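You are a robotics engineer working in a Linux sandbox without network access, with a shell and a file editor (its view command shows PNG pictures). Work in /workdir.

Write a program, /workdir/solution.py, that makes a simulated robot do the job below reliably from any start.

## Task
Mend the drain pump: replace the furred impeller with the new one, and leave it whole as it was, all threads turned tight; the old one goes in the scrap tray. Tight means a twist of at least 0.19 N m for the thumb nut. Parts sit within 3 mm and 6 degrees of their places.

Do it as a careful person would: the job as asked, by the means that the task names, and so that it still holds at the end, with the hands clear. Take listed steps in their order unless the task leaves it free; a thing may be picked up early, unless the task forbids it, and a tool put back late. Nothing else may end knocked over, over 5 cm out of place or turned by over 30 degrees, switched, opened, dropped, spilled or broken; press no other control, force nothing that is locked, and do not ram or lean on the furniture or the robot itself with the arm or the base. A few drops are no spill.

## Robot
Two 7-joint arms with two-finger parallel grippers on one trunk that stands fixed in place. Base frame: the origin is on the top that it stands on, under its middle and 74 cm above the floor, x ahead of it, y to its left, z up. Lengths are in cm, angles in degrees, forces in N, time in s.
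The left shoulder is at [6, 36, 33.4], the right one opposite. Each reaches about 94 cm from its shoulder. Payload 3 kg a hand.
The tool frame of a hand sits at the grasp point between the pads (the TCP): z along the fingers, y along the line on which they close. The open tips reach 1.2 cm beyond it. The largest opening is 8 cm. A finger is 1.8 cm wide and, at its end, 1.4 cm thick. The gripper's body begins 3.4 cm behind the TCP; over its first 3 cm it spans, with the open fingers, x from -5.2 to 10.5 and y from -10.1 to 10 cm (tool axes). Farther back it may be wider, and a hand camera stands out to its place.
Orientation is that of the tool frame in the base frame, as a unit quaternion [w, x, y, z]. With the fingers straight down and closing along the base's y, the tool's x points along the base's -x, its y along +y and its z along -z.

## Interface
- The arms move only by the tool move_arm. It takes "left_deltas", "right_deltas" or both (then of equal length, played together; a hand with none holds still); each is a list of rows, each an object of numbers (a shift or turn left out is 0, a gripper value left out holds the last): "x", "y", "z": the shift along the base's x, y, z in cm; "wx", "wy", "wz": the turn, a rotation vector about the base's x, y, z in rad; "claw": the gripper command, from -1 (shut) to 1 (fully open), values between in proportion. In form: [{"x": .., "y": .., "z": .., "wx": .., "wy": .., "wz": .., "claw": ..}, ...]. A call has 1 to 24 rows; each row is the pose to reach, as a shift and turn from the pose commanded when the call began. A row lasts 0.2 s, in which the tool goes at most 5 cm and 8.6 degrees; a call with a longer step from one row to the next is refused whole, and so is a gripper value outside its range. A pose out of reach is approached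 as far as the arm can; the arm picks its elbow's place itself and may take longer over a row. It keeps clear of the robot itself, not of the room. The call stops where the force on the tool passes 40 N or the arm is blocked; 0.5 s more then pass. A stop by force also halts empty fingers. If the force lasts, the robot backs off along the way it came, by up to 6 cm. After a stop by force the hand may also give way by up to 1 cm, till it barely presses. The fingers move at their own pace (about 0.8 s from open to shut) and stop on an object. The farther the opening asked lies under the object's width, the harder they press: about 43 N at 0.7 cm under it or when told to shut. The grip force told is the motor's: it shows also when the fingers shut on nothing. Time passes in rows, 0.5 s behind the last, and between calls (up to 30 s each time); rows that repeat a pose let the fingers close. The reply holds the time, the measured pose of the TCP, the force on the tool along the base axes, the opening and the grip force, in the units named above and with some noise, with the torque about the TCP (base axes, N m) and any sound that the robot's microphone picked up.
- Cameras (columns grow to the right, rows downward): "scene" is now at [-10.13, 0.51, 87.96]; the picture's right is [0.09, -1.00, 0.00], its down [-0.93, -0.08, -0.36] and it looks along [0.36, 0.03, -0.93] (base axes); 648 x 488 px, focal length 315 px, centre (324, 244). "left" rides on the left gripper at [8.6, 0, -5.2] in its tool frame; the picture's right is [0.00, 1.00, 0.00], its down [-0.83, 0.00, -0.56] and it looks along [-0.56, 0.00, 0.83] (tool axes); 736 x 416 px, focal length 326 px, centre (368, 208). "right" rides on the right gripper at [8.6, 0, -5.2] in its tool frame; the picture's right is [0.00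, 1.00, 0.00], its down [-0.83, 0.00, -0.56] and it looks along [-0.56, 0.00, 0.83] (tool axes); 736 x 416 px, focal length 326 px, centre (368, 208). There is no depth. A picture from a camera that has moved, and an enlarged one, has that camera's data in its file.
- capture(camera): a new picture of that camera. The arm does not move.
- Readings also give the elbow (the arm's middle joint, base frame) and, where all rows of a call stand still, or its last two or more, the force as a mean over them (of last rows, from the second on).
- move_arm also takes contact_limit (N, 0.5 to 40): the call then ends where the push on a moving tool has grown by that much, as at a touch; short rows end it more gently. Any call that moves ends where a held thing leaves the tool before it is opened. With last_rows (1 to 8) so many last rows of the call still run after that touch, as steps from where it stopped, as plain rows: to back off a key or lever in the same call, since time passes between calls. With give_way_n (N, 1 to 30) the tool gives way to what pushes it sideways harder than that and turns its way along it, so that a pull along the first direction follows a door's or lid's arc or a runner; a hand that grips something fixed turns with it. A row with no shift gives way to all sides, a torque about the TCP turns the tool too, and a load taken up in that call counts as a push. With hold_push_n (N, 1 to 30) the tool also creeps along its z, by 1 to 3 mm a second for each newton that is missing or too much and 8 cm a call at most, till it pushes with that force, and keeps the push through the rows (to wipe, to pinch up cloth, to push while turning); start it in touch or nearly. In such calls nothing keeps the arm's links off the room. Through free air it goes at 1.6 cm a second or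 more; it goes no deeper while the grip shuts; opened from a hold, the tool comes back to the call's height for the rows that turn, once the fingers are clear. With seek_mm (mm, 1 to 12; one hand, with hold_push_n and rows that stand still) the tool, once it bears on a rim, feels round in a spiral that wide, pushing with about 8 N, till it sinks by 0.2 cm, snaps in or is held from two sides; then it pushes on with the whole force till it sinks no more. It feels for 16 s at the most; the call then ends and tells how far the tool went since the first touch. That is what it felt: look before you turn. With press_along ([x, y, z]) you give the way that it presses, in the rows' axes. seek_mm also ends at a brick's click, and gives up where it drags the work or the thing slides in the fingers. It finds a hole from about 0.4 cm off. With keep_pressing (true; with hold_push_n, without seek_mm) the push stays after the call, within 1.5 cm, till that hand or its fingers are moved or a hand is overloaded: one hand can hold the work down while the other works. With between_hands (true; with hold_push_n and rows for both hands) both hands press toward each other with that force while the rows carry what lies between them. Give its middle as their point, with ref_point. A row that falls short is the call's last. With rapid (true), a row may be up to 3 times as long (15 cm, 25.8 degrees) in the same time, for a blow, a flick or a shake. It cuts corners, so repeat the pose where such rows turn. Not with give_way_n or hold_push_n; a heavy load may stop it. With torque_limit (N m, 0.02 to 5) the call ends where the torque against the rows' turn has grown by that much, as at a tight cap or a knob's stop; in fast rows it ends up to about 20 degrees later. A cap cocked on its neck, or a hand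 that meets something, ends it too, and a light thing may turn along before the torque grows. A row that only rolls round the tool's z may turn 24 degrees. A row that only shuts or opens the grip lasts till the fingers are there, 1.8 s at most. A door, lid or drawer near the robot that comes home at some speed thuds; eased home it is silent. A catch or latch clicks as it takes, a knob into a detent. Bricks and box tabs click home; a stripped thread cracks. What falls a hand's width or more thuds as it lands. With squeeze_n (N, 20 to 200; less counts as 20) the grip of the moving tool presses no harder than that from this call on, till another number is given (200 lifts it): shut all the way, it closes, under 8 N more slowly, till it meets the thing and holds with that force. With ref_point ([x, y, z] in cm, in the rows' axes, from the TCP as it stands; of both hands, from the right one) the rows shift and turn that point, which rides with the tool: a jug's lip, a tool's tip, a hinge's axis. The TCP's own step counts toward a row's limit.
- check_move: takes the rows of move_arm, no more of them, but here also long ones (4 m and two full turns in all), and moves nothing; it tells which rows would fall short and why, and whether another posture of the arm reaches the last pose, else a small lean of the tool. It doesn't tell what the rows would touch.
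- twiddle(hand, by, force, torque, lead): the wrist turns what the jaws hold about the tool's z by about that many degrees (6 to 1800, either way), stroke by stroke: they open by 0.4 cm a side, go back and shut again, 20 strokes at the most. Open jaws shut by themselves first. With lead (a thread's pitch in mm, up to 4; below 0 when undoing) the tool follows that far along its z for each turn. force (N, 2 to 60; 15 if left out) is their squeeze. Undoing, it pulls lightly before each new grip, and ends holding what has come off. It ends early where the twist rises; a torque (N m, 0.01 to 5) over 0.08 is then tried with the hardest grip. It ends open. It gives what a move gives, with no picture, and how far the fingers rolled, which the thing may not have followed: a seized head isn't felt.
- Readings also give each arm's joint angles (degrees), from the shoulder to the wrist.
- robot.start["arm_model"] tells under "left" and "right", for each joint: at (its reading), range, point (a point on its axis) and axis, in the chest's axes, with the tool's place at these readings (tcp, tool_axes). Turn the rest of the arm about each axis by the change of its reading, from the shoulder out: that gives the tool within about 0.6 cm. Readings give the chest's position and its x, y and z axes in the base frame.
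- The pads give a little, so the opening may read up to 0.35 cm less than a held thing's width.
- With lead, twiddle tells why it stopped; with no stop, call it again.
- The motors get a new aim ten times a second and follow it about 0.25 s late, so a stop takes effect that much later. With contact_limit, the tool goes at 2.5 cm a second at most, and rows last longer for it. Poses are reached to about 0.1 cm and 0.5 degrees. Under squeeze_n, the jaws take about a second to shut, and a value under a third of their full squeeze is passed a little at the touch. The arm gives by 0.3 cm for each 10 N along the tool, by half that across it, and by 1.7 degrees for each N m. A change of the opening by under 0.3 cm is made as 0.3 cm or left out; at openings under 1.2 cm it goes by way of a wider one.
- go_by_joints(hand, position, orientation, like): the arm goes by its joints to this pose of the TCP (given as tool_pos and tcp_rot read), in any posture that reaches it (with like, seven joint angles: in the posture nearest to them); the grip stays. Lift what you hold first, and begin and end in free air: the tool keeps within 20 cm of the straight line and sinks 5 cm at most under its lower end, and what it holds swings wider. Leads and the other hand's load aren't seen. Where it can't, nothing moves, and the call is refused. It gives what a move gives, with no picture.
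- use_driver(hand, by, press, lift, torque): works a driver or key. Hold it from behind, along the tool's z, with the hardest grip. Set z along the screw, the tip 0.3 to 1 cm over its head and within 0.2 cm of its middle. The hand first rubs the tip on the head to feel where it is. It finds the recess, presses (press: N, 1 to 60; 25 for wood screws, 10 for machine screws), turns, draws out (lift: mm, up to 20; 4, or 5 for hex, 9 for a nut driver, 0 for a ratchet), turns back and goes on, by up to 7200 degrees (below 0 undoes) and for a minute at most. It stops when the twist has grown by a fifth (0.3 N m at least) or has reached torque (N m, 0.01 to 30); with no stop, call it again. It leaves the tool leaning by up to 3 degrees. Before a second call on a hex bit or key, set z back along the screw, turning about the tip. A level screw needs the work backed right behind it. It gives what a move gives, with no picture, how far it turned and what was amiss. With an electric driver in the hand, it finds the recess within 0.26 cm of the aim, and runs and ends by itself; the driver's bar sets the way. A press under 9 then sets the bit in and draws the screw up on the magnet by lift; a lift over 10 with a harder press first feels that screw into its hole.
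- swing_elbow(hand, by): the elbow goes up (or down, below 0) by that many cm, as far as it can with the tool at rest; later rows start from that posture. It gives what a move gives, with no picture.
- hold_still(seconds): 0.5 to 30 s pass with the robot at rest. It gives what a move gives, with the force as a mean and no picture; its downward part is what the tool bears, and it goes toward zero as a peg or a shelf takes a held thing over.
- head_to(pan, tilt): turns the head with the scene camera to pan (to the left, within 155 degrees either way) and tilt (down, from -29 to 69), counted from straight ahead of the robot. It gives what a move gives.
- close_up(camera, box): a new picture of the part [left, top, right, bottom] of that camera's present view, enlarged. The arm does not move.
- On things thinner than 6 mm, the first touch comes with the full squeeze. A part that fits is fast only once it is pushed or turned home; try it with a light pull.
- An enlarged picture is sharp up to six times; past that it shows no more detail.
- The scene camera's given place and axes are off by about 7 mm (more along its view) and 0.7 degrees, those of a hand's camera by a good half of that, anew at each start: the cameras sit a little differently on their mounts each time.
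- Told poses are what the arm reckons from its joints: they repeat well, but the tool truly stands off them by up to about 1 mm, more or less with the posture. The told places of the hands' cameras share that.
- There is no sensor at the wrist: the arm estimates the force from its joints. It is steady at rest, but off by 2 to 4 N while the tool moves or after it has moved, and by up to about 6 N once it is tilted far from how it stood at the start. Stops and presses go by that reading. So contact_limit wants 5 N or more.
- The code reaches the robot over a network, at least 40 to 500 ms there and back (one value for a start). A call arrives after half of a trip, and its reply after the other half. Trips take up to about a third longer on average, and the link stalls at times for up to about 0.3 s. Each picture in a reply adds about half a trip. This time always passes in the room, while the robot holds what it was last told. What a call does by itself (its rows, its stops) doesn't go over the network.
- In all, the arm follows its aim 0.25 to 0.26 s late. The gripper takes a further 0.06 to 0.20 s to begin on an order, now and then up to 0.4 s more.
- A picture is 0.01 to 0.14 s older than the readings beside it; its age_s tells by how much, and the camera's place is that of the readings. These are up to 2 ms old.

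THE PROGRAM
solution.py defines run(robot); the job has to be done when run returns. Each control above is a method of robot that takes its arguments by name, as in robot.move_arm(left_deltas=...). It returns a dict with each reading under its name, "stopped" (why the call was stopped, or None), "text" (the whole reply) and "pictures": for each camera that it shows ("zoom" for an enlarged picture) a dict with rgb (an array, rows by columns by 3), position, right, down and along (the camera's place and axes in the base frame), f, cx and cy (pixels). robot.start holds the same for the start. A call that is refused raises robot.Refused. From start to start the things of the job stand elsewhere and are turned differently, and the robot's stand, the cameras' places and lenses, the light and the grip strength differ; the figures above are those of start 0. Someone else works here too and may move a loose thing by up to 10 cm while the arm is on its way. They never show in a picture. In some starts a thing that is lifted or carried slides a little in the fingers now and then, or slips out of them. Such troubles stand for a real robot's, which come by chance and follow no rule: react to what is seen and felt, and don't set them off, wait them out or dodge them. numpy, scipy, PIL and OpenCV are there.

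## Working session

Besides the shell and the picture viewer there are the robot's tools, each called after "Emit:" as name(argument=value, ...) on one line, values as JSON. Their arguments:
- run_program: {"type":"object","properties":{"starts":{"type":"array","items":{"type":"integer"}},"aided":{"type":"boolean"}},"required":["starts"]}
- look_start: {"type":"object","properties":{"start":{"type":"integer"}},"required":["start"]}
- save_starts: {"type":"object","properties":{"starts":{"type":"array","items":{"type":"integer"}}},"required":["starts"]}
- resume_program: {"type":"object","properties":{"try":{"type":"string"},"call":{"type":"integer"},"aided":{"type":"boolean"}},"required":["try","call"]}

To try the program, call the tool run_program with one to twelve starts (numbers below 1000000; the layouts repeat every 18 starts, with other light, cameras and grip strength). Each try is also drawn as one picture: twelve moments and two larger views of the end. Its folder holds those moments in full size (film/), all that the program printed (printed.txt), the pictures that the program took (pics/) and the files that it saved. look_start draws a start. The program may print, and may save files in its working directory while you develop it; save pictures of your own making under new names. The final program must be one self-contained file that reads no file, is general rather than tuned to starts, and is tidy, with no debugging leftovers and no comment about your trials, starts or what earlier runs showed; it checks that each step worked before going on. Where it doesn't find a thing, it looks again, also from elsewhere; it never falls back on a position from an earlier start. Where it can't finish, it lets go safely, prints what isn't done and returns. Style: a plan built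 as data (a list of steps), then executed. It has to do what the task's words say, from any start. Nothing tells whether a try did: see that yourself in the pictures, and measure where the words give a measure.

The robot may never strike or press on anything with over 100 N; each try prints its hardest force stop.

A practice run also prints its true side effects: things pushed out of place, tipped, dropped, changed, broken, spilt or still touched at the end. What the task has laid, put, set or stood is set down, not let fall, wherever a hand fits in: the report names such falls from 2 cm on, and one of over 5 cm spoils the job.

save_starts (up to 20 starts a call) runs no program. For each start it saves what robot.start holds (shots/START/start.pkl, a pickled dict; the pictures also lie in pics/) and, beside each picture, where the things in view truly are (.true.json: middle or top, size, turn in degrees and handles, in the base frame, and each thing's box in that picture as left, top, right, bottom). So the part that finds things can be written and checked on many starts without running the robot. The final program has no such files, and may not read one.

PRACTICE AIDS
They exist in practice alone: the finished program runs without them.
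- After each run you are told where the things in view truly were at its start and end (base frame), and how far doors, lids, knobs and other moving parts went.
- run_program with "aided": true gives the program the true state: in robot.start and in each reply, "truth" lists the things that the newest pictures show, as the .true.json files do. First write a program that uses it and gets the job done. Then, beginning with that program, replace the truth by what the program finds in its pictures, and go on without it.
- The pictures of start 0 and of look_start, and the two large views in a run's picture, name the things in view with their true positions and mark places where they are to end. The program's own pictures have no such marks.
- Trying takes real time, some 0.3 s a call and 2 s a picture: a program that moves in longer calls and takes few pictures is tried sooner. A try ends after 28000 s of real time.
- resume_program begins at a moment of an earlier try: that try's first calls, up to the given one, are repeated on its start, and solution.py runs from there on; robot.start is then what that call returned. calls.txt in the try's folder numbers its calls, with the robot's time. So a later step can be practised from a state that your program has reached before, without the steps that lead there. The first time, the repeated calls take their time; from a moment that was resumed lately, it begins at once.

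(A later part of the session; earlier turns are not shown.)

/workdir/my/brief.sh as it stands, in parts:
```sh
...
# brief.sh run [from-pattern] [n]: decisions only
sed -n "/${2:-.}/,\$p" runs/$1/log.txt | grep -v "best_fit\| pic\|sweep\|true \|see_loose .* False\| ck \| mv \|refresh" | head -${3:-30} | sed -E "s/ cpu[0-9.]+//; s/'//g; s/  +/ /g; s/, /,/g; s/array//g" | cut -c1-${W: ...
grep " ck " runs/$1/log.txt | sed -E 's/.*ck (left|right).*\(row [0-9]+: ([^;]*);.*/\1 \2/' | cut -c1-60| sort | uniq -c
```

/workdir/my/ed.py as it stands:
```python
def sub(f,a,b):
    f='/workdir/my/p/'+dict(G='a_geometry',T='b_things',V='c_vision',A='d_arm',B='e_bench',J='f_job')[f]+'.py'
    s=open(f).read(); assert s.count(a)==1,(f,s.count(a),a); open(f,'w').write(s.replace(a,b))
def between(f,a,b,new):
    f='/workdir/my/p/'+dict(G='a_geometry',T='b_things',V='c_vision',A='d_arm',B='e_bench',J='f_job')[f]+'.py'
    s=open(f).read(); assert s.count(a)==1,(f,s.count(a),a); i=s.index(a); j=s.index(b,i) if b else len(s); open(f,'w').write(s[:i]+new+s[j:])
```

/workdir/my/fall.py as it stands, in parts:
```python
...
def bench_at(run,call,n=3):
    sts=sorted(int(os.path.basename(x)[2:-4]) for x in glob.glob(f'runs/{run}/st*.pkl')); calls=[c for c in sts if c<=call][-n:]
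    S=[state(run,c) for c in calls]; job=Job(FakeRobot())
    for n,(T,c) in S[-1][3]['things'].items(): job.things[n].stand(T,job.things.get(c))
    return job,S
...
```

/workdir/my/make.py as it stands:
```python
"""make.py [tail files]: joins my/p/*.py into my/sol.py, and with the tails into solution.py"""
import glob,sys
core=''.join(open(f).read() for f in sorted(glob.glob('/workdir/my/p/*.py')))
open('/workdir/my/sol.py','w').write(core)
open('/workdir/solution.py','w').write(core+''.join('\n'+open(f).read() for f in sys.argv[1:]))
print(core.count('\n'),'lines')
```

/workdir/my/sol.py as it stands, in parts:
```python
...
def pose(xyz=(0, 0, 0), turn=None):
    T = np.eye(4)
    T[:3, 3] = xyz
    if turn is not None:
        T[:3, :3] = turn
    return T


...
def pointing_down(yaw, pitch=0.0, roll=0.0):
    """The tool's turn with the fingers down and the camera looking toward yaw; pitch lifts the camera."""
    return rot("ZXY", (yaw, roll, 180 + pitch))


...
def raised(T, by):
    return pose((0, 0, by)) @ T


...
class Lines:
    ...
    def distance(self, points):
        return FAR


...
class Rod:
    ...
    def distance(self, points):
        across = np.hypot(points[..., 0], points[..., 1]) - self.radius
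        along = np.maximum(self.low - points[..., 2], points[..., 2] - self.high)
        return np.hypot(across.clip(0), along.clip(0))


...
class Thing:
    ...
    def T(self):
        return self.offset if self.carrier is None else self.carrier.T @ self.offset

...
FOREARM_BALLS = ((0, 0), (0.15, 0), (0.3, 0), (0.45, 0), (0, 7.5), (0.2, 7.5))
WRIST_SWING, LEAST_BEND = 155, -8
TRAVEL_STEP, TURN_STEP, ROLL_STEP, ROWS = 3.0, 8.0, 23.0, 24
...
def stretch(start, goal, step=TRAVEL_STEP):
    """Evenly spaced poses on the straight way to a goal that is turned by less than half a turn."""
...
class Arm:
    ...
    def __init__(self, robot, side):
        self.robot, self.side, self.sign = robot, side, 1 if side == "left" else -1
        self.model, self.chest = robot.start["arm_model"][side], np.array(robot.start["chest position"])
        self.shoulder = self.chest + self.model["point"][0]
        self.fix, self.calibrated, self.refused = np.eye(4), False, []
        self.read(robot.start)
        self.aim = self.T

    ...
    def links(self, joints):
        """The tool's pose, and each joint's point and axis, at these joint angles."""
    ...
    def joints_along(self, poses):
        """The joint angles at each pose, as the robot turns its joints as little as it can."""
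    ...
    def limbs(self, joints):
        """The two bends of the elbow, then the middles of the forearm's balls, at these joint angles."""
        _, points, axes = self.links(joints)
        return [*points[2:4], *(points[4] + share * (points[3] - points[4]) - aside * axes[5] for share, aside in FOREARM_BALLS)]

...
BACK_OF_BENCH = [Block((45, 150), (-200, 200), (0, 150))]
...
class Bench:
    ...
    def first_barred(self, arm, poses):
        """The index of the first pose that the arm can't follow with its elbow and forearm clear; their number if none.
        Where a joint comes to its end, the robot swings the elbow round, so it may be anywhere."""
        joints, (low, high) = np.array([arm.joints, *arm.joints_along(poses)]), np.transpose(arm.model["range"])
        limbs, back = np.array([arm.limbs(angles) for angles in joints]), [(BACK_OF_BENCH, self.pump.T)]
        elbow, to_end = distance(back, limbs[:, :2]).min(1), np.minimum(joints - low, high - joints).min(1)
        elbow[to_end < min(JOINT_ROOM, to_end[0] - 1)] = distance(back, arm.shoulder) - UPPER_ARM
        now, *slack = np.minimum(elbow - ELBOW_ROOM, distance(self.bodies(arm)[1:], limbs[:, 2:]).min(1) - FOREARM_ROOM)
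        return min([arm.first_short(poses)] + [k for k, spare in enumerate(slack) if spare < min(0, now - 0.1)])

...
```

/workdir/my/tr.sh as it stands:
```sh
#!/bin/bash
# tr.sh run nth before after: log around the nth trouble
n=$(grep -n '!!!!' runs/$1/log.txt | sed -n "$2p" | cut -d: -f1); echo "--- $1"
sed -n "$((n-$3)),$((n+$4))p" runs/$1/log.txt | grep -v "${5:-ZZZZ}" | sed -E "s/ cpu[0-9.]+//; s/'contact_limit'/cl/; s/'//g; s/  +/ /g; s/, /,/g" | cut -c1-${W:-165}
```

```bash
cd /workdir && sed -n 1036,1052p runs/039_start2/log.txt | cut -c1-420; grep -h "blocked" runs/038_start2/log.txt runs/035_start6/log.txt | grep " mv " | cut -c1-420
```

```text
[550 911s]   ck left hand would fall short: row 1, 2, 3, 4, 5, 6, 7, 8, 9, 10, 11, 12, 13, 14, 15, 16, 17, 18, 19, 20, 21, 22, 23, 24 (row 1: the arm would meet the robot's body; short by 3.0 cm and 0.0 degrees; anot
[552 978s]   mv l 4  [19.76, 13.63, 8.96] F [1.4, 1.0, 0.1] Tz 0.07 w 2.98 g 0.0 j [137, -28, -96, -140] e 61  
[552 978s] go_over furred impeller ('left', 0, array([-211.,  -30.,   -0.]), 0) cpu20.3
[553 978s]   pic
[553 978s] sweep furred impeller (19.55 13.48 -0.01 y57.6 l0.0) 1.00 cpu0.4
[553 978s] best_fit [-0.08, -0.08, -0.0, 0.0, -0.0, 0.17] 0.86 cpu0.1
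[553 978s] best_fit [0.11, -0.14, -0.0, 0.0, -0.0, -5.15] 0.61 cpu0.4
[553 978s] best_fit [0.07, -0.16, -0.0, 0.0, -0.01, 5.38] 0.68 cpu0.4
[553 978s] best_fit [0.03, -0.17, -0.0, 0.0, -0.01, 1.61] 0.87 cpu0.1
[553 978s] best_fit [-0.02, -0.18, -0.0, -0.0, 0.0, -7.18] 0.74 cpu0.4
[553 978s] see_loose furred impeller True (19.72 13.51 -0.01 y29.2 l0.0) cpu1.7
[554 983s]   mv l 8 {'contact_limit': 8.0} [19.72, 13.54, 5.64] F [2.7, 0.3, 1.1] Tz 0.13 w 2.98 g 0.0 j [151, -29, -111, -139] e 59  
[555 988s]   mv l 14 {'contact_limit': 8.0} [19.69, 13.43, 3.22] F [2.4, 1.3, 0.5] Tz 0.19 w 2.98 g 0.1 j [155, -36, -119, -132] e 56 row 14 (left hand): the arm was blocked (forearm on something outside); the commanded pose is now t ['the left forearm leant on something, up to 48 N', 'hardest press of base, trunk or arm so far: 48 N']
[555 988s] !!!! TROUBLE the left arm was stopped: stopped in row 14 (left hand): the arm was blocked (forearm on something outside); the commanded pose is now the measured one
[556 989s]   mv l 1  [19.69, 13.43, 3.22] F [2.45, 1.3, 0.46] Tz 0.2 w 3.58 g 0.1 j [155, -36, -119, -132] e 56  ['hardest press of base, trunk or arm so far: 48 N']
[557 992s]   mv l 12 {'contact_limit': 15} [19.73, 13.44, 9.25] F [2.8, 0.5, -0.1] Tz 0.19 w 3.58 g 0.1 j [136, -33, -96, -136] e 59  ['hardest press of base, trunk or arm so far: 48 N']
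[557 992s] ==== scrap furred impeller
[147 1055s]   mv l 18  [27.81, -7.99, 8.36] F [1.8, 0.8, 0.6] Tz 0.05 w 3.82 g 41.7 j [-14, 64, 74, 93] e 45 row 10 (left hand): the arm was blocked (forearm on something outside); the commanded pose is now t ['the left forearm leant on something, up to 77 N', 'hardest press of base, trunk or arm so far: 64 N']
[148 1057s]   mv l 12 {'contact_limit': 15} [27.8, -8.05, 9.23] F [2.3, 0.7, -0.3] Tz 0.08 w 3.82 g 41.1 j [-14, 63, 75, 93] e 46 row 4 (left hand): the arm was blocked; the commanded pose is now the measured one ['the left forearm leant on something, up to 21 N', 'hardest press of base, trunk or arm so far: 64 N']
[153 1067s]   mv l 7 {'contact_limit': 6} [43.47, 12.35, 8.65] F [1.3, 0.3, -0.1] Tz -0.12 w 3.82 g 40.6 j [-39, 30, 60, 118] e 59 row 3 (left hand): the arm was blocked (forearm on something outside); the commanded pose is now th ['the left forearm leant on something, up to 48 N', 'hardest press of base, trunk or arm so far: 64 N']
[154 1069s]   mv l 12 {'contact_limit': 15} [43.38, 12.35, 11.77] F [0.6, -1.1, -1.5] Tz 0.04 w 3.82 g 40.5 j [-52, 30, 71, 108] e 59 row 8 (left hand): the arm was blocked; the commanded pose is now the measured one ['the left forearm leant on something, up to 26 N', 'hardest press of base, trunk or arm so far: 64 N']
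[169 1089s]   mv l 15 {'contact_limit': 6} [59.44, -25.93, 3.31] F [0.6, -0.9, 0.0] Tz 0.05 w 3.82 g 40.8 j [-107, -70, 150, 10] e 37 row 15 (left hand): the arm was blocked (forearm on something outside); the commanded pose is now t ['the left forearm leant on something, up to 48 N', 'hardest press of base, trunk or arm so far: 64 N']
[176 1102s]   mv l 15 {'contact_limit': 6} [59.65, -25.63, 4.18] F [0.1, 0.0, 0.3] Tz -0.07 w 3.82 g 40.1 j [-114, -66, 159, 24] e 40 row 9 (left hand): the arm was blocked (forearm on something outside); the commanded pose is now th ['the left forearm leant on something, up to 20 N', 'hardest press of base, trunk or arm so far: 64 N']
[183 1115s]   mv l 15 {'contact_limit': 6} [59.76, -25.75, 3.64] F [0.5, 0.1, 0.5] Tz -0.06 w 3.82 g 40.7 j [-115, -66, 159, 26] e 39 row 14 (left hand): the arm was blocked (forearm on something outside); the commanded pose is now t ['the left forearm leant on something, up to 16 N', 'hardest press of base, trunk or arm so far: 64 N']
[628 1388s]   mv r 14  [13.62, -16.29, 23.44] F [3.1, 2.2, 0.9] Tz -0.08 w 8.0 g 0.1 j [75, -48, -26, 47] e 60 row 13 (left hand): the arm was blocked (hand on the other arm); the commanded pose is now the meas ['the left forearm leant on something, up to 172 N', 'hardest press of base, trunk or arm so far: 169 N']
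[761 1875s]   mv r 14  [19.5, -11.75, 19.89] F [1.4, -1.0, 0.8] Tz -0.01 w 8.0 g 0.0 j [65, -26, -3, -19] e 65 row 12 (right hand): the arm was blocked; the commanded pose is now the measured one ['the left wrist leant on something, up to 75 N', 'hardest press of base, trunk or arm so far: 169 N']
[763 1877s]   mv r 1 {'contact_limit': 15} [19.45, -11.79, 19.9] F [1.2, -0.7, -0.2] Tz 0.17 w 8.0 g 0.0 j [65, -26, -2, -18] e 65 row 1 (left hand): the arm was blocked (arm near the other arm); the commanded pose is now the meas ['the right forearm leant on something, up to 7 N', 'hardest press of base, trunk or arm so far: 169 N']
```

```bash
cd /workdir && cat > /tmp/r2.py <<'EOF'
import sys; sys.path.insert(0,'/workdir/my')
from fall import *
from scipy.optimize import least_squares
def setj(arm,T,j0127):
    def res(q):
        A=arm.links(q)[0]; return np.r_[(A-T)[:3,3],30*(A-T)[:3,:3].ravel(),0.3*(q[[0,1,2,6]]-j0127)]
    r=min((least_squares(res,np.array([j0127[0],j0127[1],j0127[2],150,a,b,j0127[3]],float)) for a in (-60,0,60) for b in (0,70)),key=lambda r:r.cost); arm.joints=r.x; return r.x.round(),round(r.cost,2)
def rep(job,arm,q):
    back=[(BACK_OF_BENCH,job.pump.T)]; return distance(back,np.array(arm.limbs(q))[:2]).round(1)
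job,S=bench_at('039_start2',553,1); arm=job.arms[0]; T=S[-1][3]['tool']
print('shoulder',distance([(BACK_OF_BENCH,job.pump.T)],arm.shoulder))
for z,j in ((8.96,[137,-28,-96,-140]),(5.64,[151,-29,-111,-139]),(3.22,[155,-36,-119,-132])):
    print(setj(arm,raised(T,z-8.96),np.array(j,float)),rep(job,arm,arm.joints))
setj(arm,T,np.array([137,-28,-96,-140.]))
for q in arm.joints_along(stretch(T,raised(T,-6),2)): print(' pred',q.round(),rep(job,arm,q))
job,S=bench_at('039_start5',94,1); arm=job.arms[1]; T=S[-1][3]['tool']
print('shoulder',distance([(BACK_OF_BENCH,job.pump.T)],arm.shoulder))
for yaw,j in ((150,[98,-16,-18,-58]),(213,[107,-17,-30,-116]),(83,[102,-16,-24,13]),(213,[123,-21,-51,-105])):
    print(setj(arm,pose(T[:3,3],pointing_down(yaw)),np.array(j,float)),rep(job,arm,arm.joints))
EOF
python3 /tmp/r2.py
```

```text
shoulder 26.334445977525057
(array([ 137.,  -28.,  -96.,  161.,  -26.,   50., -140.]), np.float64(0.01)) [11.4 11. ]
(array([ 151.,  -29., -111.,  160.,  -29.,   45., -139.]), np.float64(0.0)) [11.6 11.3]
(array([ 155.,  -36., -119.,  158.,  -40.,   44., -132.]), np.float64(0.0)) [8.8 8.3]
 pred [ 146.  -28. -105.  160.  -28.   47. -140.] [11.7 11.3]
 pred [ 154.  -30. -114.  159.  -31.   44. -138.] [11.4 11.1]
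 pred [ 160.  -32. -122.  158.  -35.   41. -136.] [11.  10.6]
shoulder 26.338671658307305
(array([ 98., -16., -18., 174., -13.,  22., -58.]), np.float64(0.02)) [19.4 23.8]
(array([ 107.,  -17.,  -30.,  173.,  -21.,   23., -116.]), np.float64(0.02)) [18.3 22.3]
(array([102., -16., -24., 173., -18.,  22.,  13.]), np.float64(0.03)) [18.9 23.1]
(array([ 123.,  -21.,  -51.,  172.,  -38.,   27., -105.]), np.float64(0.01)) [15.4 18.7]
```

```bash
cd /workdir && python3 - <<'EOF'
import sys; sys.path.insert(0,'my')
from ed import *
sub('B','''        Where a joint comes to its end, the robot swings the elbow round, so it may be anywhere."""''',
'''        Where a joint of the shoulder or the wrist comes to its end, the robot swings the elbow round, so it may be anywhere."""''')
sub('B','''        elbow, to_end = distance(back, limbs[:, :2]).min(1), np.minimum(joints - low, high - joints).min(1)
''','''        elbow = distance(back, limbs[:, :2]).min(1)
        to_end = np.delete(np.minimum(joints - low, high - joints), ELBOW_JOINT, axis=1).min(1)
''')
sub('A','''WRIST_SWING, LEAST_BEND = 155, -8''','''WRIST_SWING, LEAST_BEND, ELBOW_JOINT = 155, -8, 3''')
EOF
python3 my/make.py my/t_log.py && python3 /tmp/r41.py | head -12; awk '{ if (length($0)>132) print FILENAME": "FNR": "length($0) }' my/sol.py
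```

```text
1726 lines
[  71.  -21.    4.  163.    2.   38. -122.] 0.014829743811097194
[-37. -22. -21. 133.  -8.  68. -38.] 0.0050965434891078985
[[-164.0, 164.0], [-99.0, 99.0], [-164.0, 164.0], [6.0, 174.0], [-164.0, 164.0], [-33.0, 179.0], [-209.0, 119.0]]
[ 9.55 -6.13 11.08] (np.float64(83.22488189911326), np.float64(218.22488189911326)) (np.float64(-280.18545093398626), np.float64(-280.18545093398626)) 194.78881699854503
yaw [150.  -0.   0.] 53.8
   0 8 11 11 elbow 19.6 22.9 end 0.3 fore 22.9 18.3 11 18.3 [ 69. -16.  19. 174.  14.  22. -76.]
   0 8 11 11 elbow 19.6 22.9 end 0.3 fore 22.9 18.3 11 18.3 [ 69. -16.  19. 174.  14.  22. -76.]
   4 13 16 16 elbow 19.4 22.8 end 0.2 fore 22.9 18.3 16 18.3 [ 70. -16.  17. 174.  13.  22. -75.]
   4 14 17 17 elbow 19.3 22.8 end 0.2 fore 22.9 18.3 17 18.3 [ 70. -16.  17. 174.  12.  22. -75.]
yaw [135.  -0.   0.] 57.8
   0 10 13 13 elbow 20.1 23.3 end 0.4 fore 22.9 18.4 13 18.4 [ 66. -16.  22. 174.  16.  22. -62.]
   0 10 13 13 elbow 20.1 23.3 end 0.4 fore 22.9 18.4 13 18.4 [ 66. -16.  22. 174.  16.  22. -62.]
my/sol.py: 541: 133
my/sol.py: 1064: 135
my/sol.py: 1316: 136
my/sol.py: 1477: 133
```

Emit:
run_program(starts=[59,77,95,56,74,60,49,51,52,53,54,55], aided=false)

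```text
start 59: the program ran to its end; ended at 835 s after 367 calls; force stops 0; side effects: none; picture: runs/042_start59/film.png
truly, at the start (base frame, cm): pump housing middle [11.6, -1.7, 9.9], turned -135.0 degrees; clamp plate middle [12.7, -2.8, 11.6], turned -135.0 degrees; thumb nut middle [16.0, 0.4, 11.8], turned -135.0 degrees; thumb nut middle [9.5, -6.1, 11.8], turned -135.0 degrees; scrap tray top [31.9, 11.3, 0.4], turned 77.0 degrees; drain pump leaflet middle [39.5, -18.1, 13.3], turned -150.0 degrees
truly, at the end (base frame, cm): new impeller middle [-23.3, -24.0, 1.3], turned -1.0 degrees; pump housing middle [36.7, 28.8, 2.9], turned -179.0 degrees; clamp plate middle [48.7, 15.1, 0.9], turned -60.0 degrees; thumb nut middle [30.7, -2.8, 0.7], turned -149.0 degrees; thumb nut middle [42.9, 6.1, 0.7], turned -93.0 degrees; furred impeller middle [31.8, 10.9, 1.7], turned 167.0 degrees; scrap tray top [31.9, 11.3, 0.4], turned 77.0 degrees; drain pump leaflet middle [39.5, -18.1, 13.3], turned -150.0 degrees; pump spares box middle [0.7, -61.5, 6.0], turned -144.0 degrees
press on new impeller: there is no room to put the new impeller down
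press on new impeller: there is no room to put the new impeller down
press on new impeller: there is no room to put the new impeller down
press on new impeller: there is no room to put the new impeller down
press on new impeller: there is no room to put the new impeller down
press on new impeller: there is no room to put the new impeller down
press on new impeller: there is no room to put the new impeller down
Not done: press on new impeller, seat pump housing, seat clamp plate, screw on left nut, screw on right nut, stand clear

start 77: the program ran to its end; ended at 1099 s after 677 calls; force stops 0; side effects: none; picture: runs/042_start77/film.png
truly, at the start (base frame, cm): new impeller middle [4.7, -9.8, 1.3], turned -49.0 degrees; pump housing middle [11.6, -1.7, 9.9], turned -135.0 degrees; clamp plate middle [12.7, -2.8, 11.6], turned -135.0 degrees; thumb nut middle [16.0, 0.4, 11.8], turned -135.0 degrees; thumb nut middle [9.5, -6.1, 11.8], turned -135.0 degrees; drain pump leaflet middle [39.5, -18.1, 13.3], turned -150.0 degrees; scrap tray middle [31.9, 11.3, 1.5], turned 77.0 degrees
truly, at the end (base frame, cm): pump housing middle [11.6, -1.7, 9.9], turned -135.0 degrees; clamp plate middle [12.6, -2.8, 11.6], turned -135.0 degrees; thumb nut middle [16.0, 0.4, 11.8], turned 158.0 degrees; thumb nut middle [9.5, -6.1, 11.8], turned -79.0 degrees; furred impeller middle [32.2, 10.9, 1.7], turned -164.0 degrees; scrap tray top [31.9, 11.3, 0.4], turned 77.0 degrees; drain pump leaflet middle [39.5, -18.1, 13.3], turned -150.0 degrees
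The pump is mended.

start 95: the program ran to its end; ended at 1426 s after 655 calls; force stops 0; side effects: none; picture: runs/042_start95/film.png
truly, at the start (base frame, cm): pump housing middle [11.6, -1.7, 9.9], turned -135.0 degrees; clamp plate middle [12.7, -2.8, 11.6], turned -135.0 degrees; thumb nut middle [16.0, 0.4, 11.8], turned -135.0 degrees; thumb nut middle [9.5, -6.1, 11.8], turned -135.0 degrees; scrap tray top [31.9, 11.3, 0.4], turned 77.0 degrees; drain pump leaflet middle [39.5, -18.1, 13.3], turned -150.0 degrees
truly, at the end (base frame, cm): pump housing middle [11.6, -1.7, 9.9], turned -136.0 degrees; clamp plate middle [12.7, -2.9, 11.6], turned -135.0 degrees; thumb nut middle [16.0, 0.4, 11.8], turned 127.0 degrees; thumb nut middle [9.5, -6.1, 11.8], turned 2.0 degrees; furred impeller middle [32.2, 11.1, 1.7], turned -161.0 degrees; scrap tray top [31.9, 11.3, 0.4], turned 77.0 degrees; drain pump leaflet middle [39.5, -18.1, 13.3], turned -150.0 degrees
The pump is mended.

start 56: the program ran to its end; ended at 786 s after 419 calls; force stops 0; side effects: none; picture: runs/042_start56/film.png
truly, at the start (base frame, cm): new impeller middle [23.9, -19.5, 1.3], turned 52.0 degrees; pump housing middle [37.0, -23.8, 9.9], turned -45.0 degrees; clamp plate middle [38.2, -22.6, 11.6], turned -45.0 degrees; thumb nut middle [34.9, -19.4, 11.8], turned -45.0 degrees; thumb nut middle [41.4, -25.9, 11.8], turned -45.0 degrees; scrap tray top [12.5, -7.4, 0.4], turned -42.0 degrees; drain pump leaflet middle [67.6, -7.8, 13.3], turned -35.0 degrees
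truly, at the end (base frame, cm): pump housing middle [37.0, -23.7, 9.9], turned -46.0 degrees; clamp plate middle [38.3, -22.6, 11.6], turned -45.0 degrees; thumb nut middle [34.9, -19.4, 11.8], turned -113.0 degrees; thumb nut middle [41.4, -25.9, 11.8], turned -124.0 degrees; furred impeller middle [14.4, -9.3, 1.7], turned 19.0 degrees; scrap tray top [12.5, -7.4, 0.4], turned -42.0 degrees
The pump is mended.

start 74: the program ran to its end; ended at 765 s after 405 calls; force stops 0; side effects: none; picture: runs/042_start74/film.png
truly, at the start (base frame, cm): new impeller middle [23.9, -19.5, 1.3], turned 52.0 degrees; pump housing middle [37.0, -23.8, 9.9], turned -45.0 degrees; clamp plate middle [38.2, -22.6, 11.6], turned -45.0 degrees; thumb nut middle [34.9, -19.4, 11.8], turned -45.0 degrees; thumb nut middle [41.4, -25.9, 11.8], turned -45.0 degrees; scrap tray top [12.5, -7.4, 0.4], turned -42.0 degrees; drain pump leaflet middle [67.6, -7.8, 13.3], turned -35.0 degrees
truly, at the end (base frame, cm): pump housing middle [37.1, -23.8, 9.9], turned -44.0 degrees; clamp plate middle [38.3, -22.7, 11.6], turned -45.0 degrees; thumb nut middle [34.9, -19.4, 11.8], turned -111.0 degrees; thumb nut middle [41.4, -25.9, 11.8], turned -121.0 degrees; furred impeller middle [14.4, -9.6, 1.7], turned 19.0 degrees; scrap tray top [12.5, -7.4, 0.4], turned -42.0 degrees
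The pump is mended.

start 60: the program ran to its end; ended at 1199 s after 601 calls; force stops 1, the hardest at 103 N; side effects: none; picture: runs/042_start60/film.png
truly, at the start (base frame, cm): pump housing middle [19.4, -3.0, 9.9], turned -90.0 degrees; clamp plate middle [21.0, -3.0, 11.6], turned -90.0 degrees; thumb nut middle [21.0, 1.6, 11.8], turned -90.0 degrees; thumb nut middle [21.0, -7.6, 11.8], turned -90.0 degrees; scrap tray top [34.7, 18.6, 0.4], turned 46.0 degrees; drain pump leaflet middle [51.2, -16.0, 13.3], turned -79.0 degrees; scrap tray middle [34.7, 18.6, 1.5], turned 46.0 degrees
truly, at the end (base frame, cm): pump housing middle [19.3, -3.0, 9.9], turned -90.0 degrees; clamp plate middle [21.1, -3.1, 11.6], turned -90.0 degrees; thumb nut middle [21.0, 1.6, 11.8], turned -161.0 degrees; thumb nut middle [21.0, -7.6, 11.8], turned -119.0 degrees; furred impeller middle [35.0, 18.2, 1.7], turned 17.0 degrees; scrap tray top [34.7, 18.6, 0.4], turned 46.0 degrees
unscrew right nut: the left arm was stopped: stopped in row 21 (left hand): the held thing left the tool; the commanded pose is now the measured one
press on new impeller: the right arm was stopped: stopped in row 6 (right hand): the force on the tool passed its limit at 103 N (the readings are from after the stop); the commanded pose is now the measured one
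The pump is mended.

start 49: the program ran to its end; ended at 934 s after 448 calls; force stops 0; side effects: none; picture: runs/042_start49/film.png
truly, at the start (base frame, cm): new impeller middle [34.2, 0.8, 1.3], turned 38.0 degrees; pump housing middle [24.4, 2.0, 9.9], turned -90.0 degrees; clamp plate middle [26.0, 2.0, 11.6], turned -90.0 degrees; thumb nut middle [26.0, 6.6, 11.8], turned -90.0 degrees; thumb nut middle [26.0, -2.6, 11.8], turned -90.0 degrees; scrap tray top [27.4, 19.7, 0.4], turned 53.0 degrees; drain pump leaflet middle [57.3, 7.9, 13.3], turned -97.0 degrees; scrap tray middle [27.4, 19.7, 1.5], turned 53.0 degrees
truly, at the end (base frame, cm): new impeller middle [26.0, 2.0, 9.0], turned -30.0 degrees; pump housing middle [24.4, 2.0, 9.9], turned -90.0 degrees; clamp plate middle [25.9, 2.0, 11.6], turned -90.0 degrees; thumb nut middle [26.0, 6.6, 11.8], turned -27.0 degrees; thumb nut middle [26.0, -2.6, 11.8], turned -162.0 degrees; furred impeller middle [27.8, 19.3, 1.7], turned -70.0 degrees; scrap tray top [27.4, 19.7, 0.4], turned 53.0 degrees
unscrew right nut: the right arm was stopped: stopped in row 4 (right hand): the held thing left the tool; the commanded pose is now the measured one
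The pump is mended.

start 51: the program ran to its end; ended at 903 s after 623 calls; force stops 0; side effects: none; picture: runs/042_start51/film.png
truly, at the start (base frame, cm): new impeller middle [10.1, 19.4, 1.3], turned 80.0 degrees; pump housing middle [24.4, 2.0, 9.9], turned -90.0 degrees; clamp plate middle [26.0, 2.0, 11.6], turned -90.0 degrees; thumb nut middle [26.0, 6.6, 11.8], turned -90.0 degrees; thumb nut middle [26.0, -2.6, 11.8], turned -90.0 degrees; furred impeller middle [26.0, 2.0, 9.0], turned -90.0 degrees; scrap tray top [36.6, 21.2, 0.4], turned -95.0 degrees; drain pump leaflet middle [56.8, 11.1, 13.3], turned -84.0 degrees; scrap tray middle [36.6, 21.2, 1.5], turned -95.0 degrees
truly, at the end (base frame, cm): new impeller middle [26.0, 2.0, 9.0], turned 150.0 degrees; pump housing middle [24.4, 2.0, 9.9], turned -90.0 degrees; clamp plate middle [26.0, 1.9, 11.6], turned -90.0 degrees; thumb nut middle [26.0, 6.6, 11.8], turned -141.0 degrees; thumb nut middle [26.0, -2.6, 11.8], turned -135.0 degrees; furred impeller middle [36.7, 21.3, 1.7], turned -33.0 degrees; scrap tray top [36.6, 21.2, 0.4], turned -95.0 degrees
The pump is mended.

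start 52: the program ran to its end; ended at 825 s after 445 calls; force stops 0; side effects: none; picture: runs/042_start52/film.png
truly, at the start (base frame, cm): new impeller middle [28.7, 23.1, 1.3], turned -160.0 degrees; pump housing middle [29.4, 7.0, 9.9], turned -90.0 degrees; clamp plate middle [31.0, 7.0, 11.6], turned -90.0 degrees; thumb nut middle [31.0, 11.6, 11.8], turned -90.0 degrees; thumb nut middle [31.0, 2.4, 11.8], turned -90.0 degrees; scrap tray top [15.9, 15.1, 0.4], turned 127.0 degrees; drain pump leaflet middle [58.2, -5.1, 13.3], turned -73.0 degrees
truly, at the end (base frame, cm): new impeller middle [31.0, 7.0, 9.0], turned -90.0 degrees; pump housing middle [29.4, 7.0, 9.9], turned -90.0 degrees; clamp plate middle [31.1, 6.9, 11.6], turned -90.0 degrees; thumb nut middle [31.0, 11.6, 11.8], turned -151.0 degrees; thumb nut middle [31.0, 2.4, 11.8], turned -157.0 degrees; furred impeller middle [16.0, 14.9, 1.7], turned -82.0 degrees; scrap tray top [15.9, 15.1, 0.4], turned 127.0 degrees
The pump is mended.

start 53: the program ran to its end; ended at 890 s after 439 calls; force stops 0; side effects: none; picture: runs/042_start53/film.png
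truly, at the start (base frame, cm): new impeller middle [43.0, 19.3, 1.3], turned 76.0 degrees; pump housing middle [29.4, 2.0, 9.9], turned -90.0 degrees; clamp plate middle [31.0, 2.0, 11.6], turned -90.0 degrees; thumb nut middle [31.0, 6.6, 11.8], turned -90.0 degrees; thumb nut middle [31.0, -2.6, 11.8], turned -90.0 degrees; scrap tray top [36.4, 34.0, 0.4], turned -122.0 degrees; drain pump leaflet middle [61.3, -7.6, 13.3], turned -87.0 degrees; scrap tray middle [36.4, 34.0, 1.5], turned -122.0 degrees
truly, at the end (base frame, cm): new impeller middle [31.0, 2.0, 9.0], turned 31.0 degrees; pump housing middle [29.4, 2.1, 9.9], turned -90.0 degrees; clamp plate middle [30.9, 2.0, 11.6], turned -90.0 degrees; thumb nut middle [31.0, 6.6, 11.8], turned -132.0 degrees; thumb nut middle [31.0, -2.6, 11.8], turned 151.0 degrees; furred impeller middle [35.0, 31.6, 1.7], turned -92.0 degrees; scrap tray top [36.4, 34.0, 0.4], turned -122.0 degrees
The pump is mended.

start 54: the program ran to its end; ended at 1030 s after 481 calls; force stops 0; side effects: none; picture: runs/042_start54/film.png
truly, at the start (base frame, cm): new impeller middle [27.7, -6.1, 1.3], turned -73.0 degrees; pump housing middle [24.4, 7.0, 9.9], turned -90.0 degrees; clamp plate middle [26.0, 7.0, 11.6], turned -90.0 degrees; thumb nut middle [26.0, 11.6, 11.8], turned -90.0 degrees; thumb nut middle [26.0, 2.4, 11.8], turned -90.0 degrees; pump spares box middle [59.0, -43.0, 6.0], turned -99.0 degrees; drain pump leaflet middle [48.5, 3.0, 13.3], turned -82.0 degrees
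truly, at the end (base frame, cm): new impeller middle [26.0, 7.0, 9.0], turned -90.0 degrees; pump housing middle [24.4, 7.0, 9.9], turned -90.0 degrees; clamp plate middle [26.0, 6.9, 11.6], turned 90.0 degrees; thumb nut middle [26.0, 11.6, 11.8], turned -164.0 degrees; thumb nut middle [26.0, 2.4, 11.8], turned -36.0 degrees; furred impeller middle [19.7, 20.2, 1.7], turned -44.0 degrees; scrap tray top [17.4, 22.6, 0.4], turned -74.0 degrees
unscrew left nut: the right arm was stopped: stopped in row 5 (right hand): the held thing left the tool; the commanded pose is now the measured one
screw on right nut: the right arm was stopped: stopped in row 8 (right hand): the held thing left the tool; the commanded pose is now the measured one
The pump is mended.

start 55: the program ran to its end; ended at 829 s after 421 calls; force stops 0; side effects: none; picture: runs/042_start55/film.png
truly, at the start (base frame, cm): new impeller middle [19.0, 18.6, 1.3], turned -126.0 degrees; pump housing middle [24.4, 2.0, 9.9], turned -90.0 degrees; clamp plate middle [26.0, 2.0, 11.6], turned -90.0 degrees; thumb nut middle [26.0, 6.6, 11.8], turned -90.0 degrees; thumb nut middle [26.0, -2.6, 11.8], turned -90.0 degrees; scrap tray top [36.2, 20.7, 0.4], turned -129.0 degrees; drain pump leaflet middle [58.0, 2.8, 13.3], turned -97.0 degrees; scrap tray middle [36.2, 20.7, 1.5], turned -129.0 degrees
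truly, at the end (base frame, cm): new impeller middle [26.0, 2.0, 9.0], turned -90.0 degrees; pump housing middle [24.3, 2.0, 9.9], turned -90.0 degrees; clamp plate middle [26.0, 1.9, 11.6], turned -90.0 degrees; thumb nut middle [26.0, 6.6, 11.8], turned -116.0 degrees; thumb nut middle [26.0, -2.6, 11.8], turned -162.0 degrees; scrap tray top [36.2, 20.7, 0.4], turned -129.0 degrees
The pump is mended.
```

```bash
cd /workdir; W=260 my/tr.sh 042_start60 2 26 14
```

```text
--- 042_start60
[275 557s] best_fit [0.05,-0.02,-0.0,0.0,-0.0,0.81] 0.79
[275 557s] best_fit [-0.11,0.06,-0.0,0.01,0.01,2.49] 0.60
[275 557s] best_fit [-0.09,0.09,-0.0,0.01,0.0,8.85] 0.62
[275 557s] best_fit [-0.07,0.12,-0.0,0.0,-0.0,2.33] 0.79
[275 557s] best_fit [-0.03,0.14,-0.0,0.0,-0.0,-12.54] 0.78
[275 557s] see_loose new impeller True (19.55 28.15 -0.00 y56.1 l0.0)
[276 561s] mv r 7 {cl: 8.0} [19.55,28.19,5.41] F [1.2,-0.7,1.1] Tz -0.03 w 3.0 g 0.1 j [44,50,38,-44] e 49 
[277 564s] mv r 14 {cl: 8.0} [19.5,28.08,2.64] F [0.8,-1.1,0.1] Tz -0.06 w 3.0 g 0.1 j [46,53,36,-43] e 47 
[278 564s] pic
[278 564s] best_fit [-0.05,0.01,-0.02,0.03,-0.05,-0.52] 0.73
[279 566s] mv r 1 {squeeze_n: 200} [19.51,28.06,2.64] F [1.37,-0.61,-0.3] Tz 0.01 w 1.38 g 37.9 j [45,53,36,-43] e 47 
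[280 568s] mv r 6 {cl: 38} [19.57,28.11,5.09] F [0.2,-0.8,-2.6] Tz -0.02 w 1.38 g 38.1 j [44,50,38,-44] e 49 
[281 569s] mv r 3 [19.56,28.06,8.63] F [1.5,-1.4,0.1] Tz -0.04 w 1.38 g 37.2 j [42,47,40,-45] e 50 
[283 573s] mv r 15 [21.03,-2.87,16.25] F [0.2,0.0,1.1] Tz 0.13 w 1.38 g 37.8 j [16,-20,55,-107] e 65 
[284 573s] pic
[284 573s] best_fit [-0.0,0.0,-0.03,-0.52,-0.26] 0.77
[284 573s] check_hold new impeller askew=False (-0.03 0.01 2.66 y-89.4 l179.4)
[284 573s] best_fit [0.05,-0.05,0.0,0.0,-0.0,-0.0] 0.92
[284 573s] refresh_pump (21.05 -2.94 -0.05 y0.1 l0.0)
[284 573s] bring_over new impeller pump ((21.05 -2.94 7.65 y60.1 l0.0),array([151.,1.,-0.]))
[285 576s] mv r 7 {cl: 6} [21.03,-2.88,13.07] F [1.6,-1.3,1.3] Tz -0.15 w 1.38 g 37.7 j [9,-12,62,-100] e 65 
[286 579s] mv r 12 {cl: 6} [21.07,-2.93,11.28] F [0.7,1.4,-2.9] Tz 0.04 w 1.38 g 37.9 j [3,-6,66,-95] e 65 row 12 (right hand): the force on the tool changed by as much as was asked; the commanded pose now 
[287 581s] mv r 6 {hold_push_n: 9.0} [21.07,-2.93,11.16] F [-0.94,-1.58,8.6] Tz 0.05 w 1.38 g 38.3 j [2,-5,67,-94] e 65 
[288 583s] mv r 6 {hold_push_n: 16.5} [21.04,-2.93,10.95] F [-2.65,-4.83,15.61] Tz -0.04 w 1.38 g 38.0 j [1,-4,68,-92] e 65 
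[289 585s] mv r 6 {hold_push_n: 24.0} [21.06,-2.93,10.72] F [-3.97,-3.93,21.84] Tz -0.01 w 1.38 g 37.9 j [0,-3,68,-91] e 65 
[290 587s] mv r 6 {hold_push_n: 30} [21.08,-2.95,10.14] F [-2.35,-4.32,26.61] Tz 0.05 w 1.4 g 37.8 j [-4,0,70,-84] e 65 row 6 (right hand): the force on the tool passed its limit at 103 N (the readings are from after th 
[290 587s] !!!! TROUBLE the right arm was stopped: stopped in row 6 (right hand): the force on the tool passed its limit at 103 N (the readings are from after the stop); the commanded pose is now the measured one
[291 588s] mv r 12 {cl: 15} [21.08,-2.97,10.21] F [-2.0,-5.9,12.0] Tz 0.02 w 1.39 g 38.1 j [-5,-1,71,-85] e 65 row 2 (right hand): the force on the tool changed by as much as was asked; the commanded pose now l 
[291 588s] ==== press_on new impeller
[294 591s] mv r 5 [21.09,-2.92,16.28] F [1.5,0.2,0.1] Tz 0.01 w 1.39 g 38.5 j [15,-20,56,-106] e 65 
[295 591s] pic
[295 591s] best_fit [-0.19,-0.01,0.05,0.21,-0.34] 0.81
[295 591s] best_fit [-0.1,-0.0,-0.16,0.16,0.47,-0.29] 0.82
[295 591s] check_hold new impeller askew=True (-0.11 -0.01 2.50 y-89.7 l179.9)
[295 591s] best_fit [-0.0,0.01,0.0,0.0,-0.0,-0.01] 0.93
[295 591s] refresh_pump (21.05 -2.93 -0.04 y0.1 l0.0)
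[295 591s] bring_over new impeller pump None
[298 604s] mv r 18 [36.0,-11.95,8.53] F [0.4,0.2,0.7] Tz 0.13 w 1.39 g 38.3 j [31,6,8,10] e 64 
[299 604s] pic
[299 604s] best_fit [0.0,-0.01,0.16,-0.15,0.71] 0.82
[299 604s] check_hold new impeller askew=True (-0.12 -0.02 2.50 y-89.0 l179.6)
```

```bash
cd /workdir && awk '/==== look_at new/{f=1} f' runs/042_start59/log.txt | grep -v "best_fit\|  pic" | sed -E "s/ cpu[0-9.]+//; s/'contact_limit'/cl/; s/'//g; s/  +/ /g; s/, /,/g" | cut -c1-200 | head -70
```

```text
[279 526s] ==== look_at new impeller
[281 532s] mv r 15 [6.29,-12.34,23.11] F [2.4,0.1,-1.7] Tz -0.05 w 7.97 g 0.0 j [84,-44,11,-29] e 62 
[282 532s] sweep new impeller (4.69 -10.15 0.00 y26.7 l0.0) 1.00
[282 532s] see_loose new impeller True (4.73 -9.88 -0.00 y41.5 l0.0)
[282 532s] ==== press_on new impeller
[284 538s] mv r 14 [29.91,-20.01,46.07] F [2.0,0.4,-2.1] Tz 0.04 w 7.97 g 0.1 j [58,-42,-10,-40] e 62 
[285 538s] ck left hand would fall short: row 16,17,18,19,20,21,22,23,24 (row 16: the arm would meet the other arm; short by 3.2 cm and 13.0 degrees; another posture of the arm reaches the last pose)
[286 538s] ck left hand would fall short: row 16,17,18,19,20,21,22,23,24 (row 16: the arm would meet the other arm; short by 5.5 cm and 23.0 degrees; another posture of the arm reaches the last pose)
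[287 538s] ck left hand would fall short: row 17,18,19,20 (row 17: the arm would meet the other arm; short by 2.5 cm and 10.0 degrees; another posture of the arm reaches the last pose)
[288 538s] ck left hand would fall short: row 17,18,19,20,21,22,23,24 (row 17: the arm would meet the other arm; short by 6.2 cm and 25.0 degrees; another posture of the arm reaches the last pose)
[289 538s] ck left hand would fall short: row 17,18,19,20,21,22,23,24 (row 17: the arm would meet the other arm; short by 6.3 cm and 26.0 degrees; another posture of the arm reaches the last pose)
[290 538s] ck left hand would fall short: row 16,17,18,19,20,21,22,23,24 (row 16: the arm would meet the other arm; short by 1.1 cm and 4.0 degrees; another posture of the arm reaches the last pose)
[292 546s] mv l 24 [11.65,15.29,44.88] F [2.6,3.4,-1.4] Tz 0.05 w 2.91 g 0.1 j [-5,-76,39,-46] e 47 
[293 552s] mv l 21 [4.69,-10.0,8.91] F [-0.1,2.1,1.1] Tz 0.11 w 2.91 g 0.1 j [63,28,29,10] e 58 
[293 552s] go_over new impeller (left,0,array([-93.,30.,0.]),0)
[293 552s] go_over new impeller (left,0,array([-93.,30.,0.]),0)
[294 552s] sweep new impeller (4.60 -9.81 -0.00 y35.4 l0.0) 1.00
[294 552s] see_loose new impeller True (4.69 -9.83 -0.00 y40.7 l0.0)
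[295 556s] mv l 7 {cl: 8.0} [4.71,-9.79,5.65] F [1.7,2.2,0.2] Tz 0.08 w 2.91 g 0.1 j [64,32,28,10] e 56 
[296 559s] mv l 14 {cl: 8.0} [4.63,-9.81,3.0] F [0.1,1.3,2.4] Tz 0.01 w 2.91 g 0.0 j [66,36,26,12] e 55 
[298 561s] mv l 1 {squeeze_n: 200} [4.64,-9.82,3.0] F [0.03,1.21,2.59] Tz 0.01 w 1.38 g 49.8 j [66,36,26,12] e 55 
[299 562s] mv l 5 {cl: 38} [4.72,-9.86,5.43] F [0.7,0.9,-1.4] Tz -0.08 w 1.38 g 50.1 j [65,33,28,11] e 56 
[300 564s] mv l 3 [4.71,-9.87,8.96] F [0.1,1.2,-1.7] Tz -0.06 w 1.38 g 50.0 j [63,28,29,9] e 58 
[300 564s] bring_over new impeller pump None
[301 564s] ck left hand would fall short: row 8,9,10,11,12,13,14,15,16,17,18,19,20,21 (row 8: the arm would meet the other arm; short by 2.1 cm and 1.0 degrees; another posture of the arm reaches the 
[302 564s] ck left hand would fall short: row 8,9,10,11,12,13,14,15,16,17,18,19,20,21,22,23,24 (row 8: the arm would meet the other arm; short by 3.2 cm and 2.0 degrees; another posture of the arm r
[303 564s] ck left hand would fall short: row 8,9,10,11,12,13,14,15,16,17,18,19,20,21 (row 8: the arm would meet the other arm; short by 4.1 cm and 1.0 degrees; another posture of the arm reaches the 
[304 564s] ck left hand would fall short: row 7,8,9,10,11,12,13,14,15,16,17,18,19,20,21,22,23,24 (row 7: the arm would meet the other arm; short by 1.6 cm and 0.0 degrees; another posture of the ar
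[305 564s] ck left hand would fall short: row 8,9,10,11,12,13,14,15,16,17,18,19,20 (row 8: the arm would meet the other arm; short by 3.5 cm and 1.0 degrees; another posture of the arm reaches the las
[306 564s] ck left hand would fall short: row 8,9,10,11,12,13,14,15,16,17,18,19,20,21,22,23,24 (row 8: the arm would meet the other arm; short by 4.1 cm and 1.0 degrees; another posture of the arm r
[307 564s] ck left hand would fall short: row 8,9,10,11,12,13,14,15,16,17,18,19,20,21,22,23,24 (row 8: the arm would meet the other arm; short by 5.8 cm and 2.0 degrees; another posture of the arm r
[308 564s] ck left hand would fall short: row 8,9,10,11,12,13,14,15,16,17,18,19,20,21,22,23,24 (row 8: the arm would meet the other arm; short by 5.8 cm and 2.0 degrees; another posture of the arm r
[309 564s] ck left hand would fall short: row 8,9,10,11,12,13,14,15,16,17,18,19,20 (row 8: the arm would meet the other arm; short by 2.8 cm and 2.0 degrees; another posture of the arm reaches the las
[310 564s] ck left hand would fall short: row 8,9,10,11,12,13,14,15,16,17,18,19,20,21,22,23,24 (row 8: the arm would meet the other arm; short by 3.6 cm and 3.0 degrees; another posture of the arm r
[310 564s] bring_over new impeller None None
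[310 564s] !!!! TROUBLE there is no room to put the new impeller down
[311 589s] mv l 12 {cl: 15} [4.62,-9.86,14.99] F [0.2,1.1,-0.9] Tz -0.17 w 1.38 g 49.4 j [62,20,32,7] e 60 
[311 589s] ==== press_on new impeller
[311 589s] bring_over new impeller pump None
[312 589s] ck left hand would fall short: row 8,9,10,11,12,13,14,15,16,17,18,19,20,21 (row 8: the arm would meet the other arm; short by 3.7 cm and 2.0 degrees; another posture of the arm reaches the 
[313 589s] ck left hand would fall short: row 8,9,10,11,12,13,14,15,16,17,18,19,20,21,22,23,24 (row 8: the arm would meet the other arm; short by 5.4 cm and 4.0 degrees; another posture of the arm r
[314 589s] ck left hand would fall short: row 7,8,9,10,11,12,13,14,15,16,17,18,19,20,21,22,23,24 (row 7: the arm would meet the other arm; short by 1.5 cm and 1.0 degrees; another posture of the ar
[315 589s] ck left hand would fall short: row 9,10,11,12,13,14,15,16,17 (row 9: the arm would meet the other arm; short by 1.6 cm and 1.0 degrees; another posture of the arm reaches the last pose)
[316 589s] ck left hand would fall short: row 9,10,11,12,13,14,15,16,17,18,19,20,21 (row 9: the arm would meet the other arm; short by 1.9 cm and 1.0 degrees; another posture of the arm reaches the la
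[316 589s] bring_over new impeller None None
[316 589s] !!!! TROUBLE there is no room to put the new impeller down
[317 614s] mv l 10 {cl: 15} [4.64,-9.83,19.97] F [0.0,2.9,-1.5] Tz -0.19 w 1.38 g 50.1 j [60,15,33,4] e 62 
[317 614s] ==== press_on new impeller
[317 614s] bring_over new impeller pump None
[318 614s] ck left hand would fall short: row 7,8,9,10,11,12,13,14,15,16,17,18,19,20 (row 7: the arm would meet the other arm; short by 1.9 cm and 0.0 degrees; another posture of the arm reaches the l
[319 614s] ck left hand would fall short: row 7,8,9,10,11,12,13,14,15,16,17,18,19,20,21,22,23,24 (row 7: the arm would meet the other arm; short by 6.0 cm and 2.0 degrees; another posture of the ar
[320 614s] ck left hand would fall short: row 7,8,9,10,11,12,13,14,15,16,17,18,19,20,21,22,23,24 (row 7: the arm would meet the other arm; short by 4.9 cm and 1.0 degrees; another posture of the ar
[321 614s] ck left hand would fall short: row 6,7,8,9,10,11,12,13,14,15,16,17,18,19,20,21,22,23,24 (row 6: the arm would meet the other arm; short by 1.9 cm and 0.0 degrees; another posture of the
[322 614s] ck left hand would fall short: row 7,8,9,10,11,12,13,14,15,16,17,18,19,20,21 (row 7: the arm would meet the other arm; short by 1.6 cm and 1.0 degrees; another posture of the arm reaches th
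[323 614s] ck left hand would fall short: row 7,8,9,10,11,12,13,14,15,16,17,18,19,20,21,22,23 (row 7: the arm would meet the other arm; short by 2.9 cm and 2.0 degrees; another posture of the arm re
[324 614s] ck left hand would fall short: row 20,21,22,23,24 (row 20: the arm would meet the other arm; short by 2.0 cm and 0.0 degrees; another posture of the arm reaches the last pose)
[325 614s] ck left hand would fall short: row 23 (row 23: the arm would meet the robots body; short by 0.9 cm and 0.0 degrees; another posture of the arm reaches the last pose)
[325 614s] bring_over new impeller None None
[325 614s] !!!! TROUBLE there is no room to put the new impeller down
[326 636s] mv l 1 {cl: 15} [4.65,-9.82,20.48] F [1.6,1.9,-0.7] Tz -0.22 w 1.38 g 50.1 j [60,14,33,4] e 62 
[326 636s] ==== press_on new impeller
[326 636s] bring_over new impeller pump None
[327 636s] ck left hand would fall short: row 8,9,10,11,12,13,14,15,16,17,18,19 (row 8: the arm would meet the other arm; short by 5.7 cm and 4.0 degrees; another posture of the arm reaches the last p
[328 636s] ck left hand would fall short: row 7,8,9,10,11,12,13,14,15,16,17,18,19,20,21,22,23 (row 7: the arm would meet the other arm; short by 4.8 cm and 3.0 degrees; another posture of the arm re
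[329 636s] ck left hand would fall short: row 7,8,9,10,11,12,13,14,15,16,17,18,19,20,21,22,23,24 (row 7: the arm would meet the other arm; short by 3.8 cm and 3.0 degrees; another posture of the ar
[330 636s] ck left hand would fall short: row 7,8,9,10,11,12,13,14,15,16,17,18,19,20,21 (row 7: the arm would meet the other arm; short by 4.8 cm and 1.0 degrees; another posture of the arm reaches th
[330 636s] bring_over new impeller None None
[330 636s] !!!! TROUBLE there is no room to put the new impeller down
[331 657s] mv l 1 {cl: 15} [4.61,-9.81,20.98] F [1.3,1.2,-0.3] Tz -0.22 w 1.38 g 50.3 j [60,14,34,4] e 62 
[331 657s] ==== press_on new impeller
```

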